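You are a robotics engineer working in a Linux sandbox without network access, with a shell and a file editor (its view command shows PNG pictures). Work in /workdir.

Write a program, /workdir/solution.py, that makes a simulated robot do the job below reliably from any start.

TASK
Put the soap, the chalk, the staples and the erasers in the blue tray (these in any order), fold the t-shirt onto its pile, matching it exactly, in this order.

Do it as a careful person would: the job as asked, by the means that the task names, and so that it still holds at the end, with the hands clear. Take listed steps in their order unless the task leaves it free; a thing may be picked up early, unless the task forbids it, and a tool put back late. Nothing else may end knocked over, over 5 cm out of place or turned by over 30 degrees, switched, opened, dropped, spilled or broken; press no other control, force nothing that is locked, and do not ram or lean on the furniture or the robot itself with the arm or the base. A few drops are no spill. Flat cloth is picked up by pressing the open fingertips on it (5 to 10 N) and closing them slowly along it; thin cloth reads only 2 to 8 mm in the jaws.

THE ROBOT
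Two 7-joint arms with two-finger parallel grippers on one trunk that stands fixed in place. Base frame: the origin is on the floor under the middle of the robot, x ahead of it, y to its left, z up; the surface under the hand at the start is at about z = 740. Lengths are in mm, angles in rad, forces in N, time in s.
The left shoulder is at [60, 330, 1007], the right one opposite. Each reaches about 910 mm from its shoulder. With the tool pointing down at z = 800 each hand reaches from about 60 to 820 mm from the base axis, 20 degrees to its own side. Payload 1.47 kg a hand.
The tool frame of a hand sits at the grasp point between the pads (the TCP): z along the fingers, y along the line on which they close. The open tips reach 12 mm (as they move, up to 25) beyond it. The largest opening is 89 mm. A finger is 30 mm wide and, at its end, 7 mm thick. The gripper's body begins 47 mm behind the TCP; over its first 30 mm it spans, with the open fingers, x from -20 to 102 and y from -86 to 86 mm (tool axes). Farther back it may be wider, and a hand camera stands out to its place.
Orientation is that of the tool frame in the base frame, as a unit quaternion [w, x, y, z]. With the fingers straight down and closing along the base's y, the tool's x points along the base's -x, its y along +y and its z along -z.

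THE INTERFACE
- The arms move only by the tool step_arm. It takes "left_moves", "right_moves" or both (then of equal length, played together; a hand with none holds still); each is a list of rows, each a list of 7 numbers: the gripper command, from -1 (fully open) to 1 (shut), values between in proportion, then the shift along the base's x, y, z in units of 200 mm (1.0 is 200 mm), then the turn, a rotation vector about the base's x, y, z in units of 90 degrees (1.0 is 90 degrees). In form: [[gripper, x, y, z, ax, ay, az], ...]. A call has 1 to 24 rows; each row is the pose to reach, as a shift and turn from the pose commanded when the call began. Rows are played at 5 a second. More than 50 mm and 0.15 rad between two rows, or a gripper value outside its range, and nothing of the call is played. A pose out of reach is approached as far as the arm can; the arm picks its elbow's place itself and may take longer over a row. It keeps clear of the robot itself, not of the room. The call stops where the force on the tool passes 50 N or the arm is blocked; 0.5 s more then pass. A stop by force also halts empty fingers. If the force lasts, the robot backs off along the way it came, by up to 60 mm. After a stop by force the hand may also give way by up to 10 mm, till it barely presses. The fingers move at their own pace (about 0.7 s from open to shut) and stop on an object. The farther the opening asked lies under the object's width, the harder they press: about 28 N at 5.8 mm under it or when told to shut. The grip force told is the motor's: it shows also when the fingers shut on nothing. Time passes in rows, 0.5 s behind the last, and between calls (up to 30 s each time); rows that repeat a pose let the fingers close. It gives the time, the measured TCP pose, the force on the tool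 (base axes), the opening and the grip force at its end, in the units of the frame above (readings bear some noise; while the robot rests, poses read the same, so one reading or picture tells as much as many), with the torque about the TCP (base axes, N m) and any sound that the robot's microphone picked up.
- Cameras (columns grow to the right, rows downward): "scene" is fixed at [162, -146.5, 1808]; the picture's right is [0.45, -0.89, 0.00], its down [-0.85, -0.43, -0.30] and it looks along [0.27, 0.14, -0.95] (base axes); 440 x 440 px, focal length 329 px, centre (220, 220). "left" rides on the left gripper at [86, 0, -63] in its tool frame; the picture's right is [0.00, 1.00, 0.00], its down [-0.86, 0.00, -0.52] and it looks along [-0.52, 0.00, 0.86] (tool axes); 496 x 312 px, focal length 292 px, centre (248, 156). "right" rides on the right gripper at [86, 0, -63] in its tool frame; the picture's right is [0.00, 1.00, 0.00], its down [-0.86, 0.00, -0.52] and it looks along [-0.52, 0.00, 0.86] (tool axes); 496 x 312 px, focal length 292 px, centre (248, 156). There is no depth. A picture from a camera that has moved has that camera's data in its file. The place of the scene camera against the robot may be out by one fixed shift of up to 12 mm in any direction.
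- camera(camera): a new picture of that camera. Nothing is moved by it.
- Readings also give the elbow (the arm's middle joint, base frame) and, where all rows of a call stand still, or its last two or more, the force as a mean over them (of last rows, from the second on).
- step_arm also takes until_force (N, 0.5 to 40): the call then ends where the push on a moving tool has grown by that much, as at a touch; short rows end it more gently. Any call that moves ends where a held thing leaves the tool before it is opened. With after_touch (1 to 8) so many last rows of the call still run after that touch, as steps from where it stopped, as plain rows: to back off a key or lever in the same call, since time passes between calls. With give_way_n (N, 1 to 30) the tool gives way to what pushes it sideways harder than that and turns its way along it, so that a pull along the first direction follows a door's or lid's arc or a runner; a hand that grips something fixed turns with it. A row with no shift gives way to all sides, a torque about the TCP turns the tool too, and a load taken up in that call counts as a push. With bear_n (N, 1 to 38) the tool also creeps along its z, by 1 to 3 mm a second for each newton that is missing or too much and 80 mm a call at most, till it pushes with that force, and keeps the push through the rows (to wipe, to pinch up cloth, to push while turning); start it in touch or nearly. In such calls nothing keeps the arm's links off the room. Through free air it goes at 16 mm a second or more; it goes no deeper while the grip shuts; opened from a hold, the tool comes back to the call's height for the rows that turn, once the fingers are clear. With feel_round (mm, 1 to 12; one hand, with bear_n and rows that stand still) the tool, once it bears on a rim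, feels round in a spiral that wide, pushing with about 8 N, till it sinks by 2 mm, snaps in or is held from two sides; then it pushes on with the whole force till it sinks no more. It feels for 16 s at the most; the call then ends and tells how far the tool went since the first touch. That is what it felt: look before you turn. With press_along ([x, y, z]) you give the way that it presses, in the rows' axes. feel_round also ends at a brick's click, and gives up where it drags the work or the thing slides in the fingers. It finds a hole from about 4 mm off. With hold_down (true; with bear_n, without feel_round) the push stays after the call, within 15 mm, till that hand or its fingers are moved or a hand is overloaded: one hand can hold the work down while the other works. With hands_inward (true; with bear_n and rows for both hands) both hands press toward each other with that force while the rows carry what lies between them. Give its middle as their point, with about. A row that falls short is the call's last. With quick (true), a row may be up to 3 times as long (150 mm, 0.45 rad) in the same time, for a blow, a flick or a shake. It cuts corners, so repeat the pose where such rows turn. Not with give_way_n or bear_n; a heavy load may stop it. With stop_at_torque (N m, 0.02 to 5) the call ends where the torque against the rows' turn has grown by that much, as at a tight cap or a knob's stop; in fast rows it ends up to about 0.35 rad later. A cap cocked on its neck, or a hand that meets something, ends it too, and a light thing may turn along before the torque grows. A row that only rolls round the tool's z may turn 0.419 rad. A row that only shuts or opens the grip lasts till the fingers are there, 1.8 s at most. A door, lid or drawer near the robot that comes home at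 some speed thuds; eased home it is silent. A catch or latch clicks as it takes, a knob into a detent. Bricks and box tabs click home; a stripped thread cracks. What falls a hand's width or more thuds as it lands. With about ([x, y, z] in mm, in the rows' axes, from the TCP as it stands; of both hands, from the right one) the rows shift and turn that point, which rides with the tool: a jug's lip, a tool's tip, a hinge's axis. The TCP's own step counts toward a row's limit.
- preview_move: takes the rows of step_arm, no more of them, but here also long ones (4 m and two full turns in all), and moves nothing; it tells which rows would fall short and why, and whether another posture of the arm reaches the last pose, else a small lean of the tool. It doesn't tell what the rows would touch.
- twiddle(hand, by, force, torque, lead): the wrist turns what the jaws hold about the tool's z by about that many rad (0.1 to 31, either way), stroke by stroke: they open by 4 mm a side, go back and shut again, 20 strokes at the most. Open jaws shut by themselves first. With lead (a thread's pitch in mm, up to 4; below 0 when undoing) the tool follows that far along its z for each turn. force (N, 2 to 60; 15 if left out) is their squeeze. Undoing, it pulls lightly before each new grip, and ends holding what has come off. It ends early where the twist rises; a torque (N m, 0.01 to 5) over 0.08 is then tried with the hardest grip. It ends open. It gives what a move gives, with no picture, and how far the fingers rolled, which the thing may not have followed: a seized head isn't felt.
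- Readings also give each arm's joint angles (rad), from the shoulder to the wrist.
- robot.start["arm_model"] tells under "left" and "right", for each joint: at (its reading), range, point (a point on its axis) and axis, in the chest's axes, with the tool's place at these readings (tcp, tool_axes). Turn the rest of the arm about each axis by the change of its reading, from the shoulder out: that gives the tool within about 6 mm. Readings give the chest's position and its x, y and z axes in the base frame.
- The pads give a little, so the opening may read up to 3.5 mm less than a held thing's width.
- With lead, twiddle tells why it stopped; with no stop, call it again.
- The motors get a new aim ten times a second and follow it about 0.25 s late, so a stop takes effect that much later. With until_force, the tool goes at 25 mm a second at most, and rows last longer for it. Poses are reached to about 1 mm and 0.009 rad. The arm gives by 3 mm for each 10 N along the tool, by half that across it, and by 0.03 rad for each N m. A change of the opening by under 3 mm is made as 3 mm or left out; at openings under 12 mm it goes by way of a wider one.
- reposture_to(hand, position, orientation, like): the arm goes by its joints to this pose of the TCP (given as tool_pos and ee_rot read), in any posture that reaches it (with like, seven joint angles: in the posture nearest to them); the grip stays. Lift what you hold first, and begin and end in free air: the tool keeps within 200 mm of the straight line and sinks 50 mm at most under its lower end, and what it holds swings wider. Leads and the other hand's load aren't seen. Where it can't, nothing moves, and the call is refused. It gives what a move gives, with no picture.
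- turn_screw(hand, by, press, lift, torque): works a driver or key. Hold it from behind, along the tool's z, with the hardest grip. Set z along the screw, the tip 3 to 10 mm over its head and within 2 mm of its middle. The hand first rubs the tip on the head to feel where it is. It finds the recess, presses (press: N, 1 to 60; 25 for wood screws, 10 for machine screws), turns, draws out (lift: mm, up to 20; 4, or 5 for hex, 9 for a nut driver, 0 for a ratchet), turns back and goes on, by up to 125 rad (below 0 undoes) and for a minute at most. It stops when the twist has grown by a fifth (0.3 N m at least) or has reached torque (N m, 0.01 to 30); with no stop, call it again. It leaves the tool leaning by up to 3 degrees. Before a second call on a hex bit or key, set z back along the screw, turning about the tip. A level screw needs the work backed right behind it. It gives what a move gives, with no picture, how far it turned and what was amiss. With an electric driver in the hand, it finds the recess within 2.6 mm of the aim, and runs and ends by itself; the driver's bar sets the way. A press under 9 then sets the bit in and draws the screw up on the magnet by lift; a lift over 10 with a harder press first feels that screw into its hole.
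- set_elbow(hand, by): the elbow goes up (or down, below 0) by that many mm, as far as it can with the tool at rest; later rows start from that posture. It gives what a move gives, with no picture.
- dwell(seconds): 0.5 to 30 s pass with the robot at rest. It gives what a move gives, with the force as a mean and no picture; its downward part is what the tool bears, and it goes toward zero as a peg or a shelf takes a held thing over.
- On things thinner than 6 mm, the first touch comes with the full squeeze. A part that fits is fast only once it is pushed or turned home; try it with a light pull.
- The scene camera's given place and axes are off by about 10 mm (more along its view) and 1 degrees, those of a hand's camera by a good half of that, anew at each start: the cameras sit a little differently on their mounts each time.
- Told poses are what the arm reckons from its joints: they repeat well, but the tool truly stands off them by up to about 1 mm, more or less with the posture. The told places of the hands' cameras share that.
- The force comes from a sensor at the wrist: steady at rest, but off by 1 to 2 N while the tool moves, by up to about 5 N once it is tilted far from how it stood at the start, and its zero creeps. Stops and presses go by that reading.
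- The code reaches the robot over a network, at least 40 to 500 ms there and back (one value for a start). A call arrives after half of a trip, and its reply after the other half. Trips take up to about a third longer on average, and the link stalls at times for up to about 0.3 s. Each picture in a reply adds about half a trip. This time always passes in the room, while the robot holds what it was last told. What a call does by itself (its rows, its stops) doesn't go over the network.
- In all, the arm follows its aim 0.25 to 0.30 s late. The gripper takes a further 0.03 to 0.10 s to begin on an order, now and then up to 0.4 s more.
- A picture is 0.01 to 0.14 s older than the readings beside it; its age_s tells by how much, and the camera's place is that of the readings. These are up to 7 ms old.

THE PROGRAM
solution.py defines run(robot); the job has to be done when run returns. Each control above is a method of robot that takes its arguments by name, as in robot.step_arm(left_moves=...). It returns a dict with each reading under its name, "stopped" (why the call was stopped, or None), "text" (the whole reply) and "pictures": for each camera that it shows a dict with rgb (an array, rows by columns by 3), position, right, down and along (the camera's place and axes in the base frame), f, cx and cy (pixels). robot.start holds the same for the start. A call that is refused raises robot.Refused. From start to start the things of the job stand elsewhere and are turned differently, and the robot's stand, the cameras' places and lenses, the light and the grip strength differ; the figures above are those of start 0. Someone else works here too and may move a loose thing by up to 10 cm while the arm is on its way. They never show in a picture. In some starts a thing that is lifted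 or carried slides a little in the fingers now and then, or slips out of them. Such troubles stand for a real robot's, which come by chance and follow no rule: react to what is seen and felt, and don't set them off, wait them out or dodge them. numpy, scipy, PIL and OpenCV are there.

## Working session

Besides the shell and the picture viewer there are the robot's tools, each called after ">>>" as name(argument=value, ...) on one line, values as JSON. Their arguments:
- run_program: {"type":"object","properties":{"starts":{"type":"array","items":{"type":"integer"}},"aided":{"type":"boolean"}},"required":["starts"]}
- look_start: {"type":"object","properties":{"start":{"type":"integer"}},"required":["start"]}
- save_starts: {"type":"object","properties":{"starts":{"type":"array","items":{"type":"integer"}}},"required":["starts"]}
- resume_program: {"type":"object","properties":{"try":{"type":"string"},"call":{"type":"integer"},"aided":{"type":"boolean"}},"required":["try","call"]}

Start 0 reads:
time: 0.0
left_tool_pos: [430.8, 169.0, 1060.4]
left_ee_rot: [0.0, 0.0, 1.0, 0.0]
left_contact_force: [0.0, 0.0, 0.0]
left_moment: [0.0, 0.0, 0.0]
left_opening: 88.9
left_finger_force: 0.1
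left_joint angles: [0.691, -0.264, -0.244, 2.037, -0.065, 1.36, -2.674]
left_elbow: [47.0, 357.1, 1303.0]
right_tool_pos: [342.9, -189.2, 1111.4]
right_ee_rot: [0.001, -0.001, 1.0, 0.001]
right_contact_force: [0.0, 0.0, 0.0]
right_moment: [0.0, 0.0, 0.0]
right_opening: 88.9
right_finger_force: 0.0
right_joint angles: [1.105, -0.613, -0.433, 2.114, -0.244, 1.595, -2.405]
right_elbow: [22.2, -455.9, 1274.0]
chest position: [0.1, 0.1, 1007.0]
chest axes: [[1.0, 0.0004, 0.0], [-0.0004, 1.0, 0.0], [0.0, 0.0, 1.0]]
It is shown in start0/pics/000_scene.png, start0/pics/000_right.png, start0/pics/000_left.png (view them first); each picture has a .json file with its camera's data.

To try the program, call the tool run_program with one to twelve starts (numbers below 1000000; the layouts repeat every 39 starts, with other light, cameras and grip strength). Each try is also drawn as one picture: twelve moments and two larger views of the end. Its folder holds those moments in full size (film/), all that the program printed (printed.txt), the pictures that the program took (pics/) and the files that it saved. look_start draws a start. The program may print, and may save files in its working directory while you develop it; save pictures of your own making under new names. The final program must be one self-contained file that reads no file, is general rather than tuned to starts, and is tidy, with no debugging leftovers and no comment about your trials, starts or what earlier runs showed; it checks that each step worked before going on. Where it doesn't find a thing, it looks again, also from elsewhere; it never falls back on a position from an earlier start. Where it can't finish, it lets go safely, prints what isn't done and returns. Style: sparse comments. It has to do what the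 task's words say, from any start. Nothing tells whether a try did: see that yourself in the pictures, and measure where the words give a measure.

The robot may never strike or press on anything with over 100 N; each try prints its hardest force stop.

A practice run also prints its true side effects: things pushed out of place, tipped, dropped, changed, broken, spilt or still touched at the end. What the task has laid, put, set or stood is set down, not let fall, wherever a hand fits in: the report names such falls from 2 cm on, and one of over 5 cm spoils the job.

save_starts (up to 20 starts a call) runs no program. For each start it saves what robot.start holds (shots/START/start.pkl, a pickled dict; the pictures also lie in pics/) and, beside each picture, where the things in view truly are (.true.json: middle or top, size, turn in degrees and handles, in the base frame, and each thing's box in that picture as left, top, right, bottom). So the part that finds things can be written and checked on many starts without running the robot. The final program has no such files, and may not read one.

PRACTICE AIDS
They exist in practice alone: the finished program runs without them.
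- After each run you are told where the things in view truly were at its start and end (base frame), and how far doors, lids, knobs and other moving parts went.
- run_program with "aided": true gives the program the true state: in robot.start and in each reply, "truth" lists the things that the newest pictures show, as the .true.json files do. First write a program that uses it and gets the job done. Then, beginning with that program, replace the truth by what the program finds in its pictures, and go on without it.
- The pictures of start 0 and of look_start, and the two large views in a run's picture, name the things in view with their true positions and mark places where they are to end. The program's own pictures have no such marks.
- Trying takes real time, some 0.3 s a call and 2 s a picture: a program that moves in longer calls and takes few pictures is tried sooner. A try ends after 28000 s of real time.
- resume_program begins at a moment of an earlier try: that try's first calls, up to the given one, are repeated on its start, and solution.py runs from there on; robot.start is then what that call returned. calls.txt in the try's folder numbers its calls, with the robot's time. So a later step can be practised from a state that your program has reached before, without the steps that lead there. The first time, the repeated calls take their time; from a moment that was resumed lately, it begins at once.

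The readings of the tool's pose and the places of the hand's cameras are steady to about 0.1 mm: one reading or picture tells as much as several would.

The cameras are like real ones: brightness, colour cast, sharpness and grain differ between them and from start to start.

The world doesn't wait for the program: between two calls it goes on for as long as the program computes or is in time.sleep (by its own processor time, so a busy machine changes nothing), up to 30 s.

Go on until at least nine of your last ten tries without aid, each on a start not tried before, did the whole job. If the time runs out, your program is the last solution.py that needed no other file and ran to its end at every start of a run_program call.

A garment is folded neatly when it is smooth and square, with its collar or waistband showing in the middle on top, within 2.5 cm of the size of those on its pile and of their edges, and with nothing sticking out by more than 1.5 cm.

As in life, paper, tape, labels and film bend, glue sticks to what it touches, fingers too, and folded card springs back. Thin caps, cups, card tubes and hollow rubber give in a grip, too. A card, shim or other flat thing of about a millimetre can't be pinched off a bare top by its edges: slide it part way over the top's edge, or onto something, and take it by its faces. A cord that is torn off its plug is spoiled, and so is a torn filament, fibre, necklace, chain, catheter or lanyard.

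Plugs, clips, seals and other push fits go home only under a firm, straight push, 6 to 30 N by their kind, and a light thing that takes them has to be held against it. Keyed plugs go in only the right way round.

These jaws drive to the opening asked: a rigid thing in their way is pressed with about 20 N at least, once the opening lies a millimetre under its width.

```bash
cd /workdir; ls -laR . | head -50; cat start0/pics/*.json; nproc; free -g; python3 -c "import cv2, scipy, numpy; print(cv2.__version__, scipy.__version__, numpy.__version__)"; pip list 2>/dev/null
```

```text
.:
total 16
drwxr-xr-x  4 agent agent 4096 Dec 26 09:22 .
drwxr-xr-x 22 root  root  4096 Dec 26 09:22 ..
drwxr-xr-x  2 agent agent 4096 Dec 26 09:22 pics
drwxr-xr-x  3 agent agent 4096 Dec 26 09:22 start0

./pics:
total 8
drwxr-xr-x 2 agent agent 4096 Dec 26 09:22 .
drwxr-xr-x 4 agent agent 4096 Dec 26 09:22 ..

./start0:
total 12
drwxr-xr-x 3 agent agent 4096 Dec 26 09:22 .
drwxr-xr-x 4 agent agent 4096 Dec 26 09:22 ..
drwxr-xr-x 2 agent agent 4096 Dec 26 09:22 pics

./start0/pics:
total 692
drwxr-xr-x 2 agent agent   4096 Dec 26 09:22 .
drwxr-xr-x 3 agent agent   4096 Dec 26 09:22 ..
-rw-r--r-- 1 agent agent    194 Jan  1  1970 000_left.json
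-rw-r--r-- 1 agent agent 180600 Jan  1  1970 000_left.png
-rw-r--r-- 1 agent agent    193 Jan  1  1970 000_right.json
-rw-r--r-- 1 agent agent 220411 Jan  1  1970 000_right.png
-rw-r--r-- 1 agent agent    197 Jan  1  1970 000_scene.json
-rw-r--r-- 1 agent agent 278784 Jan  1  1970 000_scene.png
{"position": [343.3, 168.6, 1122.9], "right": [0.0007, 1.0, -0.0003], "down": [0.8554, -0.0005, 0.518], "along": [0.5181, -0.0006, -0.8554], "f": 292.3, "cx": 248.0, "cy": 156.0, "age_s": 0.019}{"position": [255.7, -190.1, 1174.3], "right": [-0.0005, 1.0, 0.0016], "down": [0.8547, -0.0004, 0.519], "along": [0.519, 0.0017, -0.8547], "f": 292.3, "cx": 248.0, "cy": 156.0, "age_s": 0.039}{"position": [162.0, -146.5, 1808.0], "right": [0.4483, -0.8939, 0.0], "down": [-0.8523, -0.4274, -0.3016], "along": [0.2696, 0.1352, -0.9534], "f": 329.2, "cx": 220.0, "cy": 220.0, "age_s": 0.089}2
               total        used        free      shared  buff/cache   available
Mem:               3           0           3           0           0           3
Swap:              0           0           0
4.12.0 1.16.1 2.3.5
```

View /workdir/start0/pics/000_scene.png

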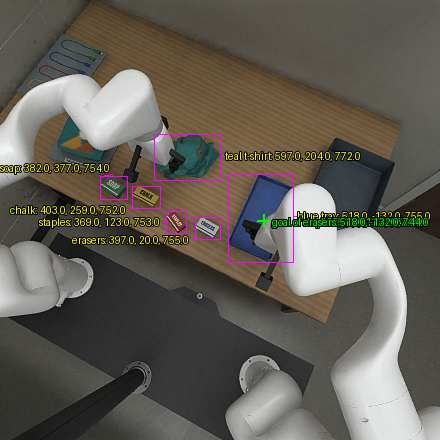

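View /workdir/start0/pics/000_left.png

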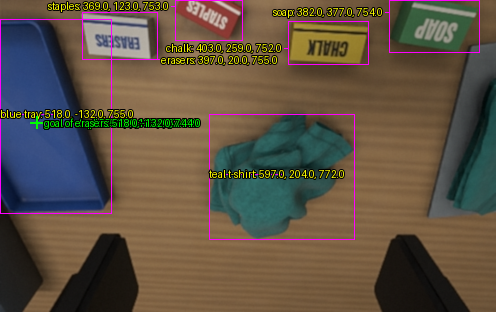

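View /workdir/start0/pics/000_right.png

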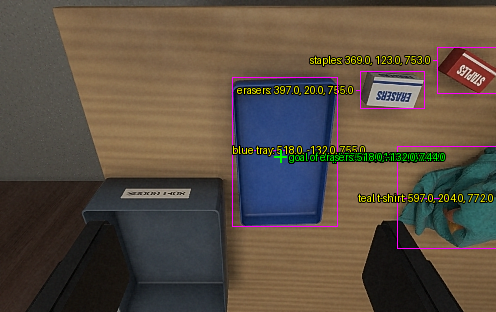

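>>> save_starts(starts=[0,1,2,3,4,5,6,7,8,9,10,11,12,13,14,15,16,17,18,19])

```text
shots/0: start.pkl, pics/000_scene.true.json, pics/000_right.true.json, pics/000_left.true.json
shots/1: start.pkl, pics/000_scene.true.json, pics/000_right.true.json, pics/000_left.true.json
shots/2: start.pkl, pics/000_scene.true.json, pics/000_right.true.json, pics/000_left.true.json
shots/3: start.pkl, pics/000_scene.true.json, pics/000_right.true.json, pics/000_left.true.json
shots/4: start.pkl, pics/000_scene.true.json, pics/000_right.true.json, pics/000_left.true.json
shots/5: start.pkl, pics/000_scene.true.json, pics/000_right.true.json, pics/000_left.true.json
shots/6: start.pkl, pics/000_scene.true.json, pics/000_right.true.json, pics/000_left.true.json
shots/7: start.pkl, pics/000_scene.true.json, pics/000_right.true.json, pics/000_left.true.json
shots/8: start.pkl, pics/000_scene.true.json, pics/000_right.true.json, pics/000_left.true.json
shots/9: start.pkl, pics/000_scene.true.json, pics/000_right.true.json, pics/000_left.true.json
shots/10: start.pkl, pics/000_scene.true.json, pics/000_right.true.json, pics/000_left.true.json
shots/11: start.pkl, pics/000_scene.true.json, pics/000_right.true.json, pics/000_left.true.json
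shots/12: start.pkl, pics/000_scene.true.json, pics/000_right.true.json, pics/000_left.true.json
shots/13: start.pkl, pics/000_scene.true.json, pics/000_right.true.json, pics/000_left.true.json
shots/14: start.pkl, pics/000_scene.true.json, pics/000_right.true.json, pics/000_left.true.json
shots/15: start.pkl, pics/000_scene.true.json, pics/000_right.true.json, pics/000_left.true.json
shots/16: start.pkl, pics/000_scene.true.json, pics/000_right.true.json, pics/000_left.true.json
shots/17: start.pkl, pics/000_scene.true.json, pics/000_right.true.json, pics/000_left.true.json
shots/18: start.pkl, pics/000_scene.true.json, pics/000_right.true.json, pics/000_left.true.json
shots/19: start.pkl, pics/000_scene.true.json, pics/000_right.true.json, pics/000_left.true.json
```

>>> look_start(start=1)

```text
time: 0.0
left_tool_pos: [392.4, 245.2, 1069.0]
left_ee_rot: [0.001, -0.001, 1.0, 0.001]
left_contact_force: [0.0, 0.0, 0.0]
left_moment: [0.0, 0.0, 0.0]
left_opening: 88.7
left_finger_force: 0.0
left_joint angles: [1.431, -0.785, -0.794, 2.152, -0.531, 1.595, -2.347]
left_elbow: [72.1, 514.0, 1239.8]
right_tool_pos: [384.5, -74.9, 1095.2]
right_ee_rot: [0.0, 0.001, 1.0, 0.0]
right_contact_force: [0.0, 0.0, 0.0]
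right_moment: [0.0, 0.0, 0.0]
right_opening: 88.7
right_finger_force: 0.1
right_joint angles: [0.71, -0.218, -0.04, 1.904, -0.009, 1.456, -2.466]
right_elbow: [52.1, -338.9, 1303.9]
chest position: [-0.0, -0.1, 1007.3]
chest axes: [[1.0, 0.0004, 0.0], [-0.0004, 1.0, 0.0], [0.0, 0.0, 1.0]]
pictures: runs/002_start1/pics/000_scene.png, runs/002_start1/pics/000_right.png, runs/002_start1/pics/000_left.png
```

>>> save_starts(starts=[20,21,22,23,24,25,26,27,28,29,30,31,32,33,34,35,36,37,38,39])

```text
shots/20: start.pkl, pics/000_scene.true.json, pics/000_right.true.json, pics/000_left.true.json
shots/21: start.pkl, pics/000_scene.true.json, pics/000_right.true.json, pics/000_left.true.json
shots/22: start.pkl, pics/000_scene.true.json, pics/000_right.true.json, pics/000_left.true.json
shots/23: start.pkl, pics/000_scene.true.json, pics/000_right.true.json, pics/000_left.true.json
shots/24: start.pkl, pics/000_scene.true.json, pics/000_right.true.json, pics/000_left.true.json
shots/25: start.pkl, pics/000_scene.true.json, pics/000_right.true.json, pics/000_left.true.json
shots/26: start.pkl, pics/000_scene.true.json, pics/000_right.true.json, pics/000_left.true.json
shots/27: start.pkl, pics/000_scene.true.json, pics/000_right.true.json, pics/000_left.true.json
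shots/28: start.pkl, pics/000_scene.true.json, pics/000_right.true.json, pics/000_left.true.json
shots/29: start.pkl, pics/000_scene.true.json, pics/000_right.true.json, pics/000_left.true.json
shots/30: start.pkl, pics/000_scene.true.json, pics/000_right.true.json, pics/000_left.true.json
shots/31: start.pkl, pics/000_scene.true.json, pics/000_right.true.json, pics/000_left.true.json
shots/32: start.pkl, pics/000_scene.true.json, pics/000_right.true.json, pics/000_left.true.json
shots/33: start.pkl, pics/000_scene.true.json, pics/000_right.true.json, pics/000_left.true.json
shots/34: start.pkl, pics/000_scene.true.json, pics/000_right.true.json, pics/000_left.true.json
shots/35: start.pkl, pics/000_scene.true.json, pics/000_right.true.json, pics/000_left.true.json
shots/36: start.pkl, pics/000_scene.true.json, pics/000_right.true.json, pics/000_left.true.json
shots/37: start.pkl, pics/000_scene.true.json, pics/000_right.true.json, pics/000_left.true.json
shots/38: start.pkl, pics/000_scene.true.json, pics/000_right.true.json, pics/000_left.true.json
shots/39: start.pkl, pics/000_scene.true.json, pics/000_right.true.json, pics/000_left.true.json
```

```bash
cd /workdir; ls shots/0 shots/0/pics; cat shots/0/pics/000_scene.true.json; echo; cat shots/0/pics/000_left.true.json; echo; python3 -c "
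import pickle
d=pickle.load(open('shots/0/start.pkl','rb'))
for k,v in d.items():
    if k=='pictures':
        for c,p in v.items(): print(c,{a:(b if a!='rgb' else b.shape) for a,b in p.items()})
    else: print(k,repr(v))
"; python3 --version; python3 -m pip list 2>/dev/null; which gcc g++ cc clang
```

```text
shots/0:
pics
start.pkl

shots/0/pics:
000_left.json
000_left.png
000_left.true.json
000_right.json
000_right.png
000_right.true.json
000_scene.json
000_scene.png
000_scene.true.json
{"time_s": 0.0, "things": [{"name": "soap", "centre": [382.0, 377.0, 754.0], "size": [72.0, 46.0, 28.0], "yaw": -98.0, "tilt": 0, "foot_top_z": [740.0, 768.0], "box": [100, 176, 127, 199]}, {"name": "soft tray", "top": [518.0, -132.0, 744.0], "size": [144.0, 264.0], "yaw": -88.0}, {"name": "chalk", "centre": [403.0, 259.0, 752.0], "size": [84.0, 40.0, 24.0], "yaw": -92.0, "tilt": 0, "foot_top_z": [740.0, 764.0], "box": [132, 186, 160, 208]}, {"name": "staples", "centre": [369.0, 123.0, 753.0], "size": [64.0, 36.0, 26.0], "yaw": -116.0, "tilt": 0, "foot_top_z": [740.0, 766.0], "box": [166, 211, 186, 233]}, {"name": "erasers", "centre": [397.0, 20.0, 755.0], "size": [70.0, 42.0, 30.0], "yaw": -94.0, "tilt": 0, "foot_top_z": [740.0, 770.0], "box": [195, 217, 220, 239]}, {"name": "teal t-shirt", "centre": [597.0, 204.0, 772.0], "corners": [[498.0, 248.0, 742.0], [668.0, 105.0, 744.0], [698.0, 153.0, 744.0], [549.0, 321.0, 748.0]], "top_z": 851.0, "own_corners": [[676.0, 209.0, 741.0], [604.0, 200.0, 741.0], [547.0, 302.0, 741.0], [652.0, 127.0, 741.0]], "lies_open": 0.2, "neck": [513.0, 226.0, 745.0], "box": [154, 134, 221, 180]}, {"name": "blue tray", "centre": [518.0, -132.0, 755.0], "size": [150.0, 270.0, 30.0], "yaw": -88.0, "tilt": 0, "foot_top_z": [740.0, 770.0], "box": [228, 174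, 293, 262]}]}
{"time_s": 0.0, "things": [{"name": "soap", "centre": [382.0, 377.0, 754.0], "size": [72.0, 46.0, 28.0], "yaw": -98.0, "tilt": 0, "foot_top_z": [740.0, 768.0], "box": [389, 0, 479, 52]}, {"name": "soft tray", "top": [518.0, -132.0, 744.0], "size": [144.0, 264.0], "yaw": -88.0}, {"name": "chalk", "centre": [403.0, 259.0, 752.0], "size": [84.0, 40.0, 24.0], "yaw": -92.0, "tilt": 0, "foot_top_z": [740.0, 764.0], "box": [288, 21, 368, 64]}, {"name": "staples", "centre": [369.0, 123.0, 753.0], "size": [64.0, 36.0, 26.0], "yaw": -116.0, "tilt": 0, "foot_top_z": [740.0, 766.0], "box": [175, 0, 242, 40]}, {"name": "erasers", "centre": [397.0, 20.0, 755.0], "size": [70.0, 42.0, 30.0], "yaw": -94.0, "tilt": 0, "foot_top_z": [740.0, 770.0], "box": [82, 12, 157, 59]}, {"name": "teal t-shirt", "centre": [597.0, 204.0, 772.0], "corners": [[498.0, 248.0, 742.0], [668.0, 105.0, 744.0], [698.0, 153.0, 744.0], [549.0, 321.0, 748.0]], "top_z": 851.0, "own_corners": [[676.0, 209.0, 741.0], [604.0, 200.0, 741.0], [547.0, 302.0, 741.0], [652.0, 127.0, 741.0]], "lies_open": 0.2, "neck": [513.0, 226.0, 745.0], "box": [209, 114, 354, 239]}, {"name": "blue tray", "centre": [518.0, -132.0, 755.0], "size": [150.0, 270.0, 30.0], "yaw": -88.0, "tilt": 0, "foot_top_z": [740.0, 770.0], "box": [0, 19, 111, 213]}]}
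stopped None
text 'time: 0.0\nleft_tool_pos: [430.8, 169.0, 1060.4]\nleft_ee_rot: [0.0, 0.0, 1.0, 0.0]\nleft_contact_force: [0.0, 0.0, 0.0]\nleft_moment: [0.0, 0.0, 0.0]\nleft_opening: 88.9\nleft_finger_force: 0.1\nleft_joint angles: [0.691, -0.264, -0.244, 2.037, -0.065, 1.36, -2.674]\nleft_elbow: [47.0, 357.1, 1303.0]\nright_tool_pos: [342.9, -189.2, 1111.4]\nright_ee_rot: [0.001, -0.001, 1.0, 0.001]\nright_contact_force: [0.0, 0.0, 0.0]\nright_moment: [0.0, 0.0, 0.0]\nright_opening: 88.9\nright_finger_force: 0.0\nright_joint angles: [1.105, -0.613, -0.433, 2.114, -0.244, 1.595, -2.405]\nright_elbow: [22.2, -455.9, 1274.0]\nchest position: [0.1, 0.1, 1007.0]\nchest axes: [[1.0, 0.0004, 0.0], [-0.0004, 1.0, 0.0], [0.0, 0.0, 1.0]]'
time 0.0
left_tool_pos [430.8, 169.0, 1060.4]
left_ee_rot [0.0, 0.0, 1.0, 0.0]
left_contact_force [0.0, 0.0, 0.0]
left_moment [0.0, 0.0, 0.0]
left_opening 88.9
left_finger_force 0.1
left_joint angles [0.691, -0.264, -0.244, 2.037, -0.065, 1.36, -2.674]
left_elbow [47.0, 357.1, 1303.0]
right_tool_pos [342.9, -189.2, 1111.4]
right_ee_rot [0.001, -0.001, 1.0, 0.001]
right_contact_force [0.0, 0.0, 0.0]
right_moment [0.0, 0.0, 0.0]
right_opening 88.9
right_finger_force 0.0
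right_joint angles [1.105, -0.613, -0.433, 2.114, -0.244, 1.595, -2.405]
right_elbow [22.2, -455.9, 1274.0]
chest position [0.1, 0.1, 1007.0]
chest axes [[1.0, 0.0004, 0.0], [-0.0004, 1.0, 0.0], [0.0, 0.0, 1.0]]
scene {'position': array([ 162. , -146.5, 1808. ]), 'right': array([ 0.4483, -0.8939,  0.    ]), 'down': array([-0.8523, -0.4274, -0.3016]), 'along': array([ 0.2696,  0.1352, -0.9534]), 'f': 329.2, 'cx': 220.0, 'cy': 220.0, 'age_s': 0.089, 'rgb': (440, 440, 3)}
right {'position': array([ 255.7, -190.1, 1174.3]), 'right': array([-5.0e-04,  1.0e+00,  1.6e-03]), 'down': array([ 8.547e-01, -4.000e-04,  5.190e-01]), 'along': array([ 0.519 ,  0.0017, -0.8547]), 'f': 292.3, 'cx': 248.0, 'cy': 156.0, 'age_s': 0.039, 'rgb': (312, 496, 3)}
left {'position': array([ 343.3,  168.6, 1122.9]), 'right': array([ 7.e-04,  1.e+00, -3.e-04]), 'down': array([ 8.554e-01, -5.000e-04,  5.180e-01]), 'along': array([ 5.181e-01, -6.000e-04, -8.554e-01]), 'f': 292.3, 'cx': 248.0, 'cy': 156.0, 'age_s': 0.019, 'rgb': (312, 496, 3)}
arm_model {'left': {'at': [0.69132, -0.26285, -0.24504, 2.03732, -0.06423, 1.35961, -2.67419], 'range': [[-3.05433, 3.05433], [-2.02458, 2.05949], [-3.05433, 3.05433], [-0.05236, 3.15905], [-3.05433, 3.05433], [-1.65806, 3.10669], [-3.05433, 3.05433]], 'point': [[60.0, 330.0, 0.0], [60.0, 330.0, 0.0], [1.3, 378.5, 282.9], [47.3, 357.0, 296.2], [363.0, 203.1, 300.1], [363.0, 203.1, 300.1], [430.8, 168.8, 203.2]], 'axis': [[0.0, 0.0, -1.0], [0.6375, 0.7704, 0.0], [0.2002, -0.1657, -0.9656], [0.438, 0.8967, -0.0631], [-0.8728, 0.441, 0.2092], [0.451, 0.8925, -0.0003], [-0.0003, 0.0005, 1.0]], 'slides': [False, False, False, False, False, False, False], 'tcp': [430.9, 168.7, 53.4], 'tool_axes': [[-1.0, 0.0004, -0.0003], [0.0004, 1.0, -0.0005], [0.0003, -0.0005, -1.0]]},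 'right': {'at': [1.10462, -0.61331, -0.43284, 2.1129, -0.244, 1.59453, -2.40559], 'range': [[-3.05433, 3.05433], [-2.02458, 2.05949], [-3.05433, 3.05433], [-0.05236, 3.15905], [-3.05433, 3.05433], [-1.65806, 3.10669], [-3.05433, 3.05433]], 'point': [[60.0, -330.0, 0.0], [60.0, -330.0, 0.0], [-15.8, -480.6, 239.6], [21.4, -455.7, 267.0], [286.1, -240.8, 351.0], [286.1, -240.8, 351.0], [342.5, -189.6, 254.2]], 'axis': [[0.0, 0.0, 1.0], [-0.8933, 0.4495, 0.0], [-0.2587, -0.5141, 0.8178], [-0.6567, 0.7145, 0.2414], [0.7403, 0.6718, 0.0257], [-0.672, 0.7406, 0.0], [0.0015, 0.0013, -1.0]], 'slides': [False, False, False, False, False, False, False], 'tcp': [342.8, -189.4, 104.4], 'tool_axes': [[-1.0, -0.0009, -0.0015], [-0.0009, 1.0, 0.0013], [0.0015, 0.0013, -1.0]]}}
Python 3.13.15which: no gcc in (/usr/local/sbin:/usr/local/bin:/usr/sbin:/usr/bin:/sbin:/bin)
which: no g++ in (/usr/local/sbin:/usr/local/bin:/usr/sbin:/usr/bin:/sbin:/bin)
which: no cc in (/usr/local/sbin:/usr/local/bin:/usr/sbin:/usr/bin:/sbin:/bin)
which: no clang in (/usr/local/sbin:/usr/local/bin:/usr/sbin:/usr/bin:/sbin:/bin)
```

```bash
cd /workdir; mkdir -p dev v; cat > dev/sheet.py <<'E'
import pickle,sys,numpy as np,cv2
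for g in range(0,40,10):
    ims=[]
    for s in range(g,g+10):
        d=pickle.load(open(f'shots/{s}/start.pkl','rb'))
        im=d['pictures']['scene']['rgb'][:,:,::-1].copy()
        cv2.putText(im,str(s),(5,430),0,0.8,(0,255,255),2)
        ims.append(im)
    ims+= [np.zeros_like(ims[0])]*2
    cv2.imwrite(f'v/scene{g}.png',np.vstack([np.hstack(ims[i:i+4]) for i in (0,4,8)]))
E
python3 dev/sheet.py; python3 - <<'E'
import json
for s in range(40):
    t={}
    for c in ('scene','left','right'):
        for x in json.load(open(f'shots/{s}/pics/000_{c}.true.json'))['things']: t[x['name']]=x
    print(s,' | '.join(f"{n} {[int(a) for a in x.get('centre',x.get('top'))]} {x.get('yaw','')} {x.get('lies_open','')}" for n,x in t.items()))
E
```

```text
0 soap [382, 377, 754] -98.0  | soft tray [518, -132, 744] -88.0  | chalk [403, 259, 752] -92.0  | staples [369, 123, 753] -116.0  | erasers [397, 20, 755] -94.0  | teal t-shirt [597, 204, 772]  0.2 | blue tray [518, -132, 755] -88.0 
1 soap [297, 427, 754] -95.0  | soft tray [458, -50, 744] -95.0  | chalk [294, 284, 752] -103.0  | staples [258, 185, 753] -102.0  | erasers [265, 45, 755] -72.0  | teal t-shirt [500, 276, 775]  0.18 | blue tray [458, -50, 755] -95.0 
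2 soap [404, 337, 754] -122.0  | soft tray [606, -154, 744] -95.0  | chalk [417, 225, 752] -69.0  | staples [449, 102, 753] -66.0  | erasers [464, -5, 755] -99.0  | teal t-shirt [653, 172, 772]  0.21 | blue tray [606, -154, 755] -95.0  | soft goods tote [762, -390, 785] -90.0 
3 soap [415, 314, 754] -76.0  | soft tray [574, -169, 744] -94.0  | chalk [393, 202, 752] -95.0  | staples [427, 103, 753] -86.0  | erasers [392, -13, 755] -85.0  | teal t-shirt [650, 150, 775]  0.18 | blue tray [574, -169, 755] -94.0  | folded teal t-shirt [565, 502, 779] -92.0 
4 soap [438, 266, 754] -75.0  | soft tray [589, -235, 744] -87.0  | chalk [431, 164, 752] -96.0  | staples [407, 6, 753] -85.0  | erasers [403, -89, 755] -67.0  | teal t-shirt [650, 126, 775]  0.18 | blue tray [589, -235, 755] -87.0  | folded teal t-shirt [556, 455, 779] -90.0 
5 soap [459, 402, 754] -91.0  | soft tray [540, -131, 744] -92.0  | chalk [439, 231, 752] -111.0  | staples [448, 124, 753] -106.0  | erasers [457, 27, 755] -62.0  | teal t-shirt [653, 222, 772]  0.21 | blue tray [540, -131, 755] -92.0  | folded teal t-shirt [590, 578, 758] -91.0  | pile board [577, 579, 744] -90.0 
6 soap [341, 368, 754] -87.0  | soft tray [504, -118, 744] -92.0  | chalk [361, 243, 752] -119.0  | staples [291, 123, 753] -90.0  | erasers [318, -8, 755] -76.0  | teal t-shirt [550, 226, 775]  0.18 | blue tray [504, -118, 755] -92.0  | soft goods tote [662, -340, 785] -90.0 
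7 soap [373, 331, 754] -112.0  | soft tray [515, -185, 744] -90.0  | chalk [377, 226, 752] -79.0  | staples [368, 109, 753] -90.0  | erasers [402, 4, 755] -55.0  | teal t-shirt [603, 172, 772]  0.21 | blue tray [515, -185, 755] -90.0  | soft goods tote [712, -390, 785] -90.0 
8 soap [456, 328, 754] -100.0  | soft tray [572, -182, 744] -93.0  | chalk [427, 217, 752] -118.0  | staples [396, 74, 753] -80.0  | erasers [455, -49, 755] -83.0  | teal t-shirt [650, 176, 775]  0.18 | blue tray [572, -182, 755] -93.0 
9 soap [352, 477, 754] -98.0  | soft tray [470, -38, 744] -90.0  | chalk [345, 346, 752] -112.0  | staples [344, 246, 753] -122.0  | erasers [301, 112, 755] -95.0  | teal t-shirt [550, 300, 775]  0.18 | blue tray [470, -38, 755] -90.0  | soft goods tote [647, -241, 785] -91.0 
10 soap [295, 401, 754] -89.0  | soft tray [505, -74, 744] -94.0  | chalk [359, 286, 752] -92.0  | staples [363, 187, 753] -80.0  | erasers [302, 63, 755] -65.0  | teal t-shirt [547, 254, 772]  0.2 | blue tray [505, -74, 755] -94.0 
11 soap [269, 503, 754] -78.0  | soft tray [434, -36, 744] -87.0  | chalk [296, 369, 752] -89.0  | staples [296, 225, 753] -112.0  | erasers [300, 105, 755] -55.0  | teal t-shirt [500, 326, 775]  0.18 | blue tray [434, -36, 755] -87.0  | soft goods tote [612, -240, 785] -90.0  | folded teal t-shirt [447, 678, 758] -92.0  | pile board [435, 679, 744] -91.0 
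12 soap [312, 317, 754] -107.0  | soft tray [433, -172, 744] -91.0  | chalk [296, 185, 752] -76.0  | staples [357, 70, 753] -93.0  | erasers [361, -30, 755] -89.0  | teal t-shirt [547, 154, 772]  0.2 | blue tray [433, -172, 755] -91.0  | soft goods tote [662, -390, 785] -90.0 
13 soap [328, 471, 754] -106.0  | soft tray [478, -30, 744] -91.0  | chalk [362, 358, 752] -67.0  | staples [291, 216, 753] -71.0  | erasers [312, 107, 755] -94.0  | teal t-shirt [547, 304, 772]  0.2 | blue tray [478, -30, 755] -91.0  | soft goods tote [662, -240, 785] -90.0 
14 soap [252, 378, 754] -72.0  | soft tray [409, -121, 744] -86.0  | chalk [253, 239, 752] -68.0  | staples [289, 123, 753] -71.0  | erasers [313, 32, 755] -88.0  | teal t-shirt [497, 204, 772]  0.2 | blue tray [409, -121, 755] -86.0  | soft goods tote [612, -340, 785] -90.0 
15 soap [248, 324, 754] -82.0  | soft tray [418, -173, 744] -87.0  | chalk [302, 219, 752] -106.0  | staples [262, 105, 753] -121.0  | erasers [253, -32, 755] -75.0  | teal t-shirt [497, 154, 772]  0.2 | soft goods tote [625, -393, 785] -90.0  | blue tray [418, -173, 755] -87.0 
16 soap [451, 390, 754] -117.0  | soft tray [592, -127, 744] -91.0  | chalk [404, 290, 752] -92.0  | staples [433, 147, 753] -123.0  | erasers [445, 22, 755] -61.0  | teal t-shirt [650, 200, 775]  0.18 | blue tray [592, -127, 755] -91.0  | soft goods tote [762, -340, 785] -90.0 
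17 soap [459, 269, 754] -96.0  | soft tray [605, -220, 744] -94.0  | chalk [386, 124, 752] -96.0  | staples [401, 13, 753] -65.0  | erasers [390, -92, 755] -92.0  | teal t-shirt [647, 104, 772]  0.2 | blue tray [605, -220, 755] -94.0 
18 soap [361, 359, 754] -114.0  | soft tray [502, -120, 744] -92.0  | chalk [325, 257, 752] -92.0  | staples [318, 167, 753] -91.0  | erasers [301, -11, 755] -93.0  | teal t-shirt [553, 222, 772]  0.21 | blue tray [502, -120, 755] -92.0  | folded teal t-shirt [463, 547, 758] -95.0  | soft goods tote [673, -339, 785] -91.0  | pile board [451, 551, 744] -94.0 
19 soap [455, 421, 754] -104.0  | soft tray [532, -84, 744] -86.0  | chalk [387, 301, 752] -86.0  | staples [450, 196, 753] -94.0  | erasers [435, 73, 755] -82.0  | teal t-shirt [647, 254, 772]  0.2 | blue tray [532, -84, 755] -86.0 
20 soap [346, 387, 754] -104.0  | soft tray [557, -105, 744] -87.0  | chalk [371, 223, 752] -111.0  | staples [387, 107, 753] -112.0  | erasers [352, 11, 755] -86.0  | teal t-shirt [597, 204, 772]  0.2 | blue tray [557, -105, 755] -87.0  | soft goods tote [712, -340, 785] -90.0 
21 soap [392, 419, 754] -80.0  | soft tray [525, -87, 744] -88.0  | chalk [390, 291, 752] -86.0  | staples [402, 158, 753] -87.0  | erasers [413, 46, 755] -88.0  | teal t-shirt [600, 250, 775]  0.18 | blue tray [525, -87, 755] -88.0  | soft goods tote [712, -290, 785] -90.0 
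22 soap [449, 320, 754] -109.0  | soft tray [565, -187, 744] -90.0  | chalk [438, 202, 752] -83.0  | staples [404, 86, 753] -115.0  | erasers [396, -48, 755] -75.0  | teal t-shirt [647, 154, 772]  0.2 | blue tray [565, -187, 755] -90.0 
23 soap [350, 363, 754] -104.0  | soft tray [544, -138, 744] -90.0  | chalk [386, 262, 752] -70.0  | staples [380, 154, 753] -118.0  | erasers [376, 24, 755] -71.0  | teal t-shirt [600, 200, 775]  0.18 | blue tray [544, -138, 755] -90.0 
24 soap [451, 368, 754] -110.0  | soft tray [550, -126, 744] -85.0  | chalk [459, 229, 752] -91.0  | staples [395, 165, 753] -85.0  | erasers [389, 31, 755] -90.0  | teal t-shirt [653, 222, 772]  0.21 | blue tray [550, -126, 755] -85.0 
25 soap [328, 356, 754] -106.0  | soft tray [464, -172, 744] -87.0  | chalk [320, 235, 752] -80.0  | staples [345, 86, 753] -84.0  | erasers [301, -3, 755] -107.0  | teal t-shirt [547, 154, 772]  0.2 | blue tray [464, -172, 755] -87.0  | soft goods tote [662, -390, 785] -90.0 
26 soap [357, 424, 754] -81.0  | soft tray [481, -84, 744] -91.0  | chalk [307, 284, 752] -85.0  | staples [325, 166, 753] -110.0  | erasers [306, 58, 755] -94.0  | teal t-shirt [550, 276, 775]  0.18 | blue tray [481, -84, 755] -91.0  | soft goods tote [641, -290, 785] -89.0 
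27 soap [436, 308, 754] -121.0  | soft tray [605, -182, 744] -91.0  | chalk [463, 192, 752] -88.0  | staples [464, 87, 753] -108.0  | erasers [417, -24, 755] -73.0  | teal t-shirt [647, 154, 772]  0.2 | blue tray [605, -182, 755] -91.0 
28 soap [406, 429, 754] -88.0  | soft tray [559, -78, 744] -93.0  | chalk [375, 310, 752] -97.0  | staples [381, 215, 753] -92.0  | erasers [352, 69, 755] -90.0  | teal t-shirt [600, 276, 775]  0.18 | blue tray [559, -78, 755] -93.0 
29 soap [358, 428, 754] -112.0  | soft tray [434, -86, 744] -91.0  | chalk [316, 308, 752] -95.0  | staples [345, 171, 753] -70.0  | erasers [313, 73, 755] -66.0  | teal t-shirt [553, 272, 772]  0.21 | blue tray [434, -86, 755] -91.0  | soft goods tote [668, -290, 785] -90.0 
30 soap [342, 313, 754] -105.0  | soft tray [533, -178, 744] -96.0  | chalk [410, 221, 752] -91.0  | staples [349, 79, 753] -102.0  | erasers [345, -11, 755] -96.0  | teal t-shirt [600, 176, 775]  0.18 | blue tray [533, -178, 755] -96.0  | soft goods tote [712, -390, 785] -90.0 
31 soap [385, 385, 754] -91.0  | soft tray [541, -140, 744] -90.0  | chalk [390, 226, 752] -73.0  | staples [339, 132, 753] -91.0  | erasers [340, 5, 755] -87.0  | teal t-shirt [597, 204, 772]  0.2 | blue tray [541, -140, 755] -90.0 
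32 soap [431, 321, 754] -74.0  | soft tray [548, -182, 744] -87.0  | chalk [415, 170, 752] -76.0  | staples [406, 63, 753] -94.0  | erasers [412, -28, 755] -90.0  | teal t-shirt [650, 150, 775]  0.18 | blue tray [548, -182, 755] -87.0 
33 soap [413, 361, 754] -109.0  | soft tray [518, -131, 744] -91.0  | chalk [335, 278, 752] -96.0  | staples [362, 146, 753] -72.0  | erasers [349, 29, 755] -85.0  | teal t-shirt [597, 204, 772]  0.2 | blue tray [518, -131, 755] -91.0  | soft goods tote [712, -340, 785] -90.0 
34 soap [372, 355, 754] -90.0  | soft tray [542, -138, 744] -89.0  | chalk [358, 246, 752] -78.0  | staples [383, 135, 753] -118.0  | erasers [377, 30, 755] -86.0  | teal t-shirt [600, 226, 775]  0.18 | blue tray [542, -138, 755] -89.0  | soft goods tote [701, -341, 785] -89.0 
35 soap [407, 279, 754] -92.0  | soft tray [592, -222, 744] -91.0  | chalk [441, 146, 752] -81.0  | staples [409, 40, 753] -107.0  | erasers [450, -75, 755] -110.0  | teal t-shirt [653, 122, 772]  0.21 | blue tray [592, -222, 755] -91.0 
36 soap [357, 287, 754] -87.0  | soft tray [468, -225, 744] -88.0  | chalk [300, 156, 752] -97.0  | staples [346, 37, 753] -116.0  | erasers [303, -71, 755] -78.0  | teal t-shirt [550, 126, 775]  0.18 | blue tray [468, -225, 755] -88.0  | soft goods tote [662, -440, 785] -90.0 
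37 soap [256, 283, 754] -120.0  | soft tray [417, -222, 744] -88.0  | chalk [272, 150, 752] -105.0  | staples [269, 36, 753] -116.0  | erasers [248, -80, 755] -106.0  | teal t-shirt [500, 126, 775]  0.18 | blue tray [417, -222, 755] -88.0  | soft goods tote [589, -437, 785] -90.0 
38 soap [409, 428, 754] -105.0  | soft tray [543, -75, 744] -91.0  | chalk [374, 320, 752] -85.0  | staples [350, 205, 753] -118.0  | erasers [362, 68, 755] -72.0  | teal t-shirt [600, 250, 775]  0.18 | blue tray [543, -75, 755] -91.0  | soft goods tote [699, -289, 785] -91.0 
39 soap [382, 377, 754] -98.0  | soft tray [518, -132, 744] -88.0  | chalk [403, 259, 752] -92.0  | staples [369, 123, 753] -116.0  | erasers [397, 20, 755] -94.0  | teal t-shirt [597, 204, 772]  0.2 | blue tray [518, -132, 755] -88.0  | soft goods tote [712, -340, 785] -90.0 
```

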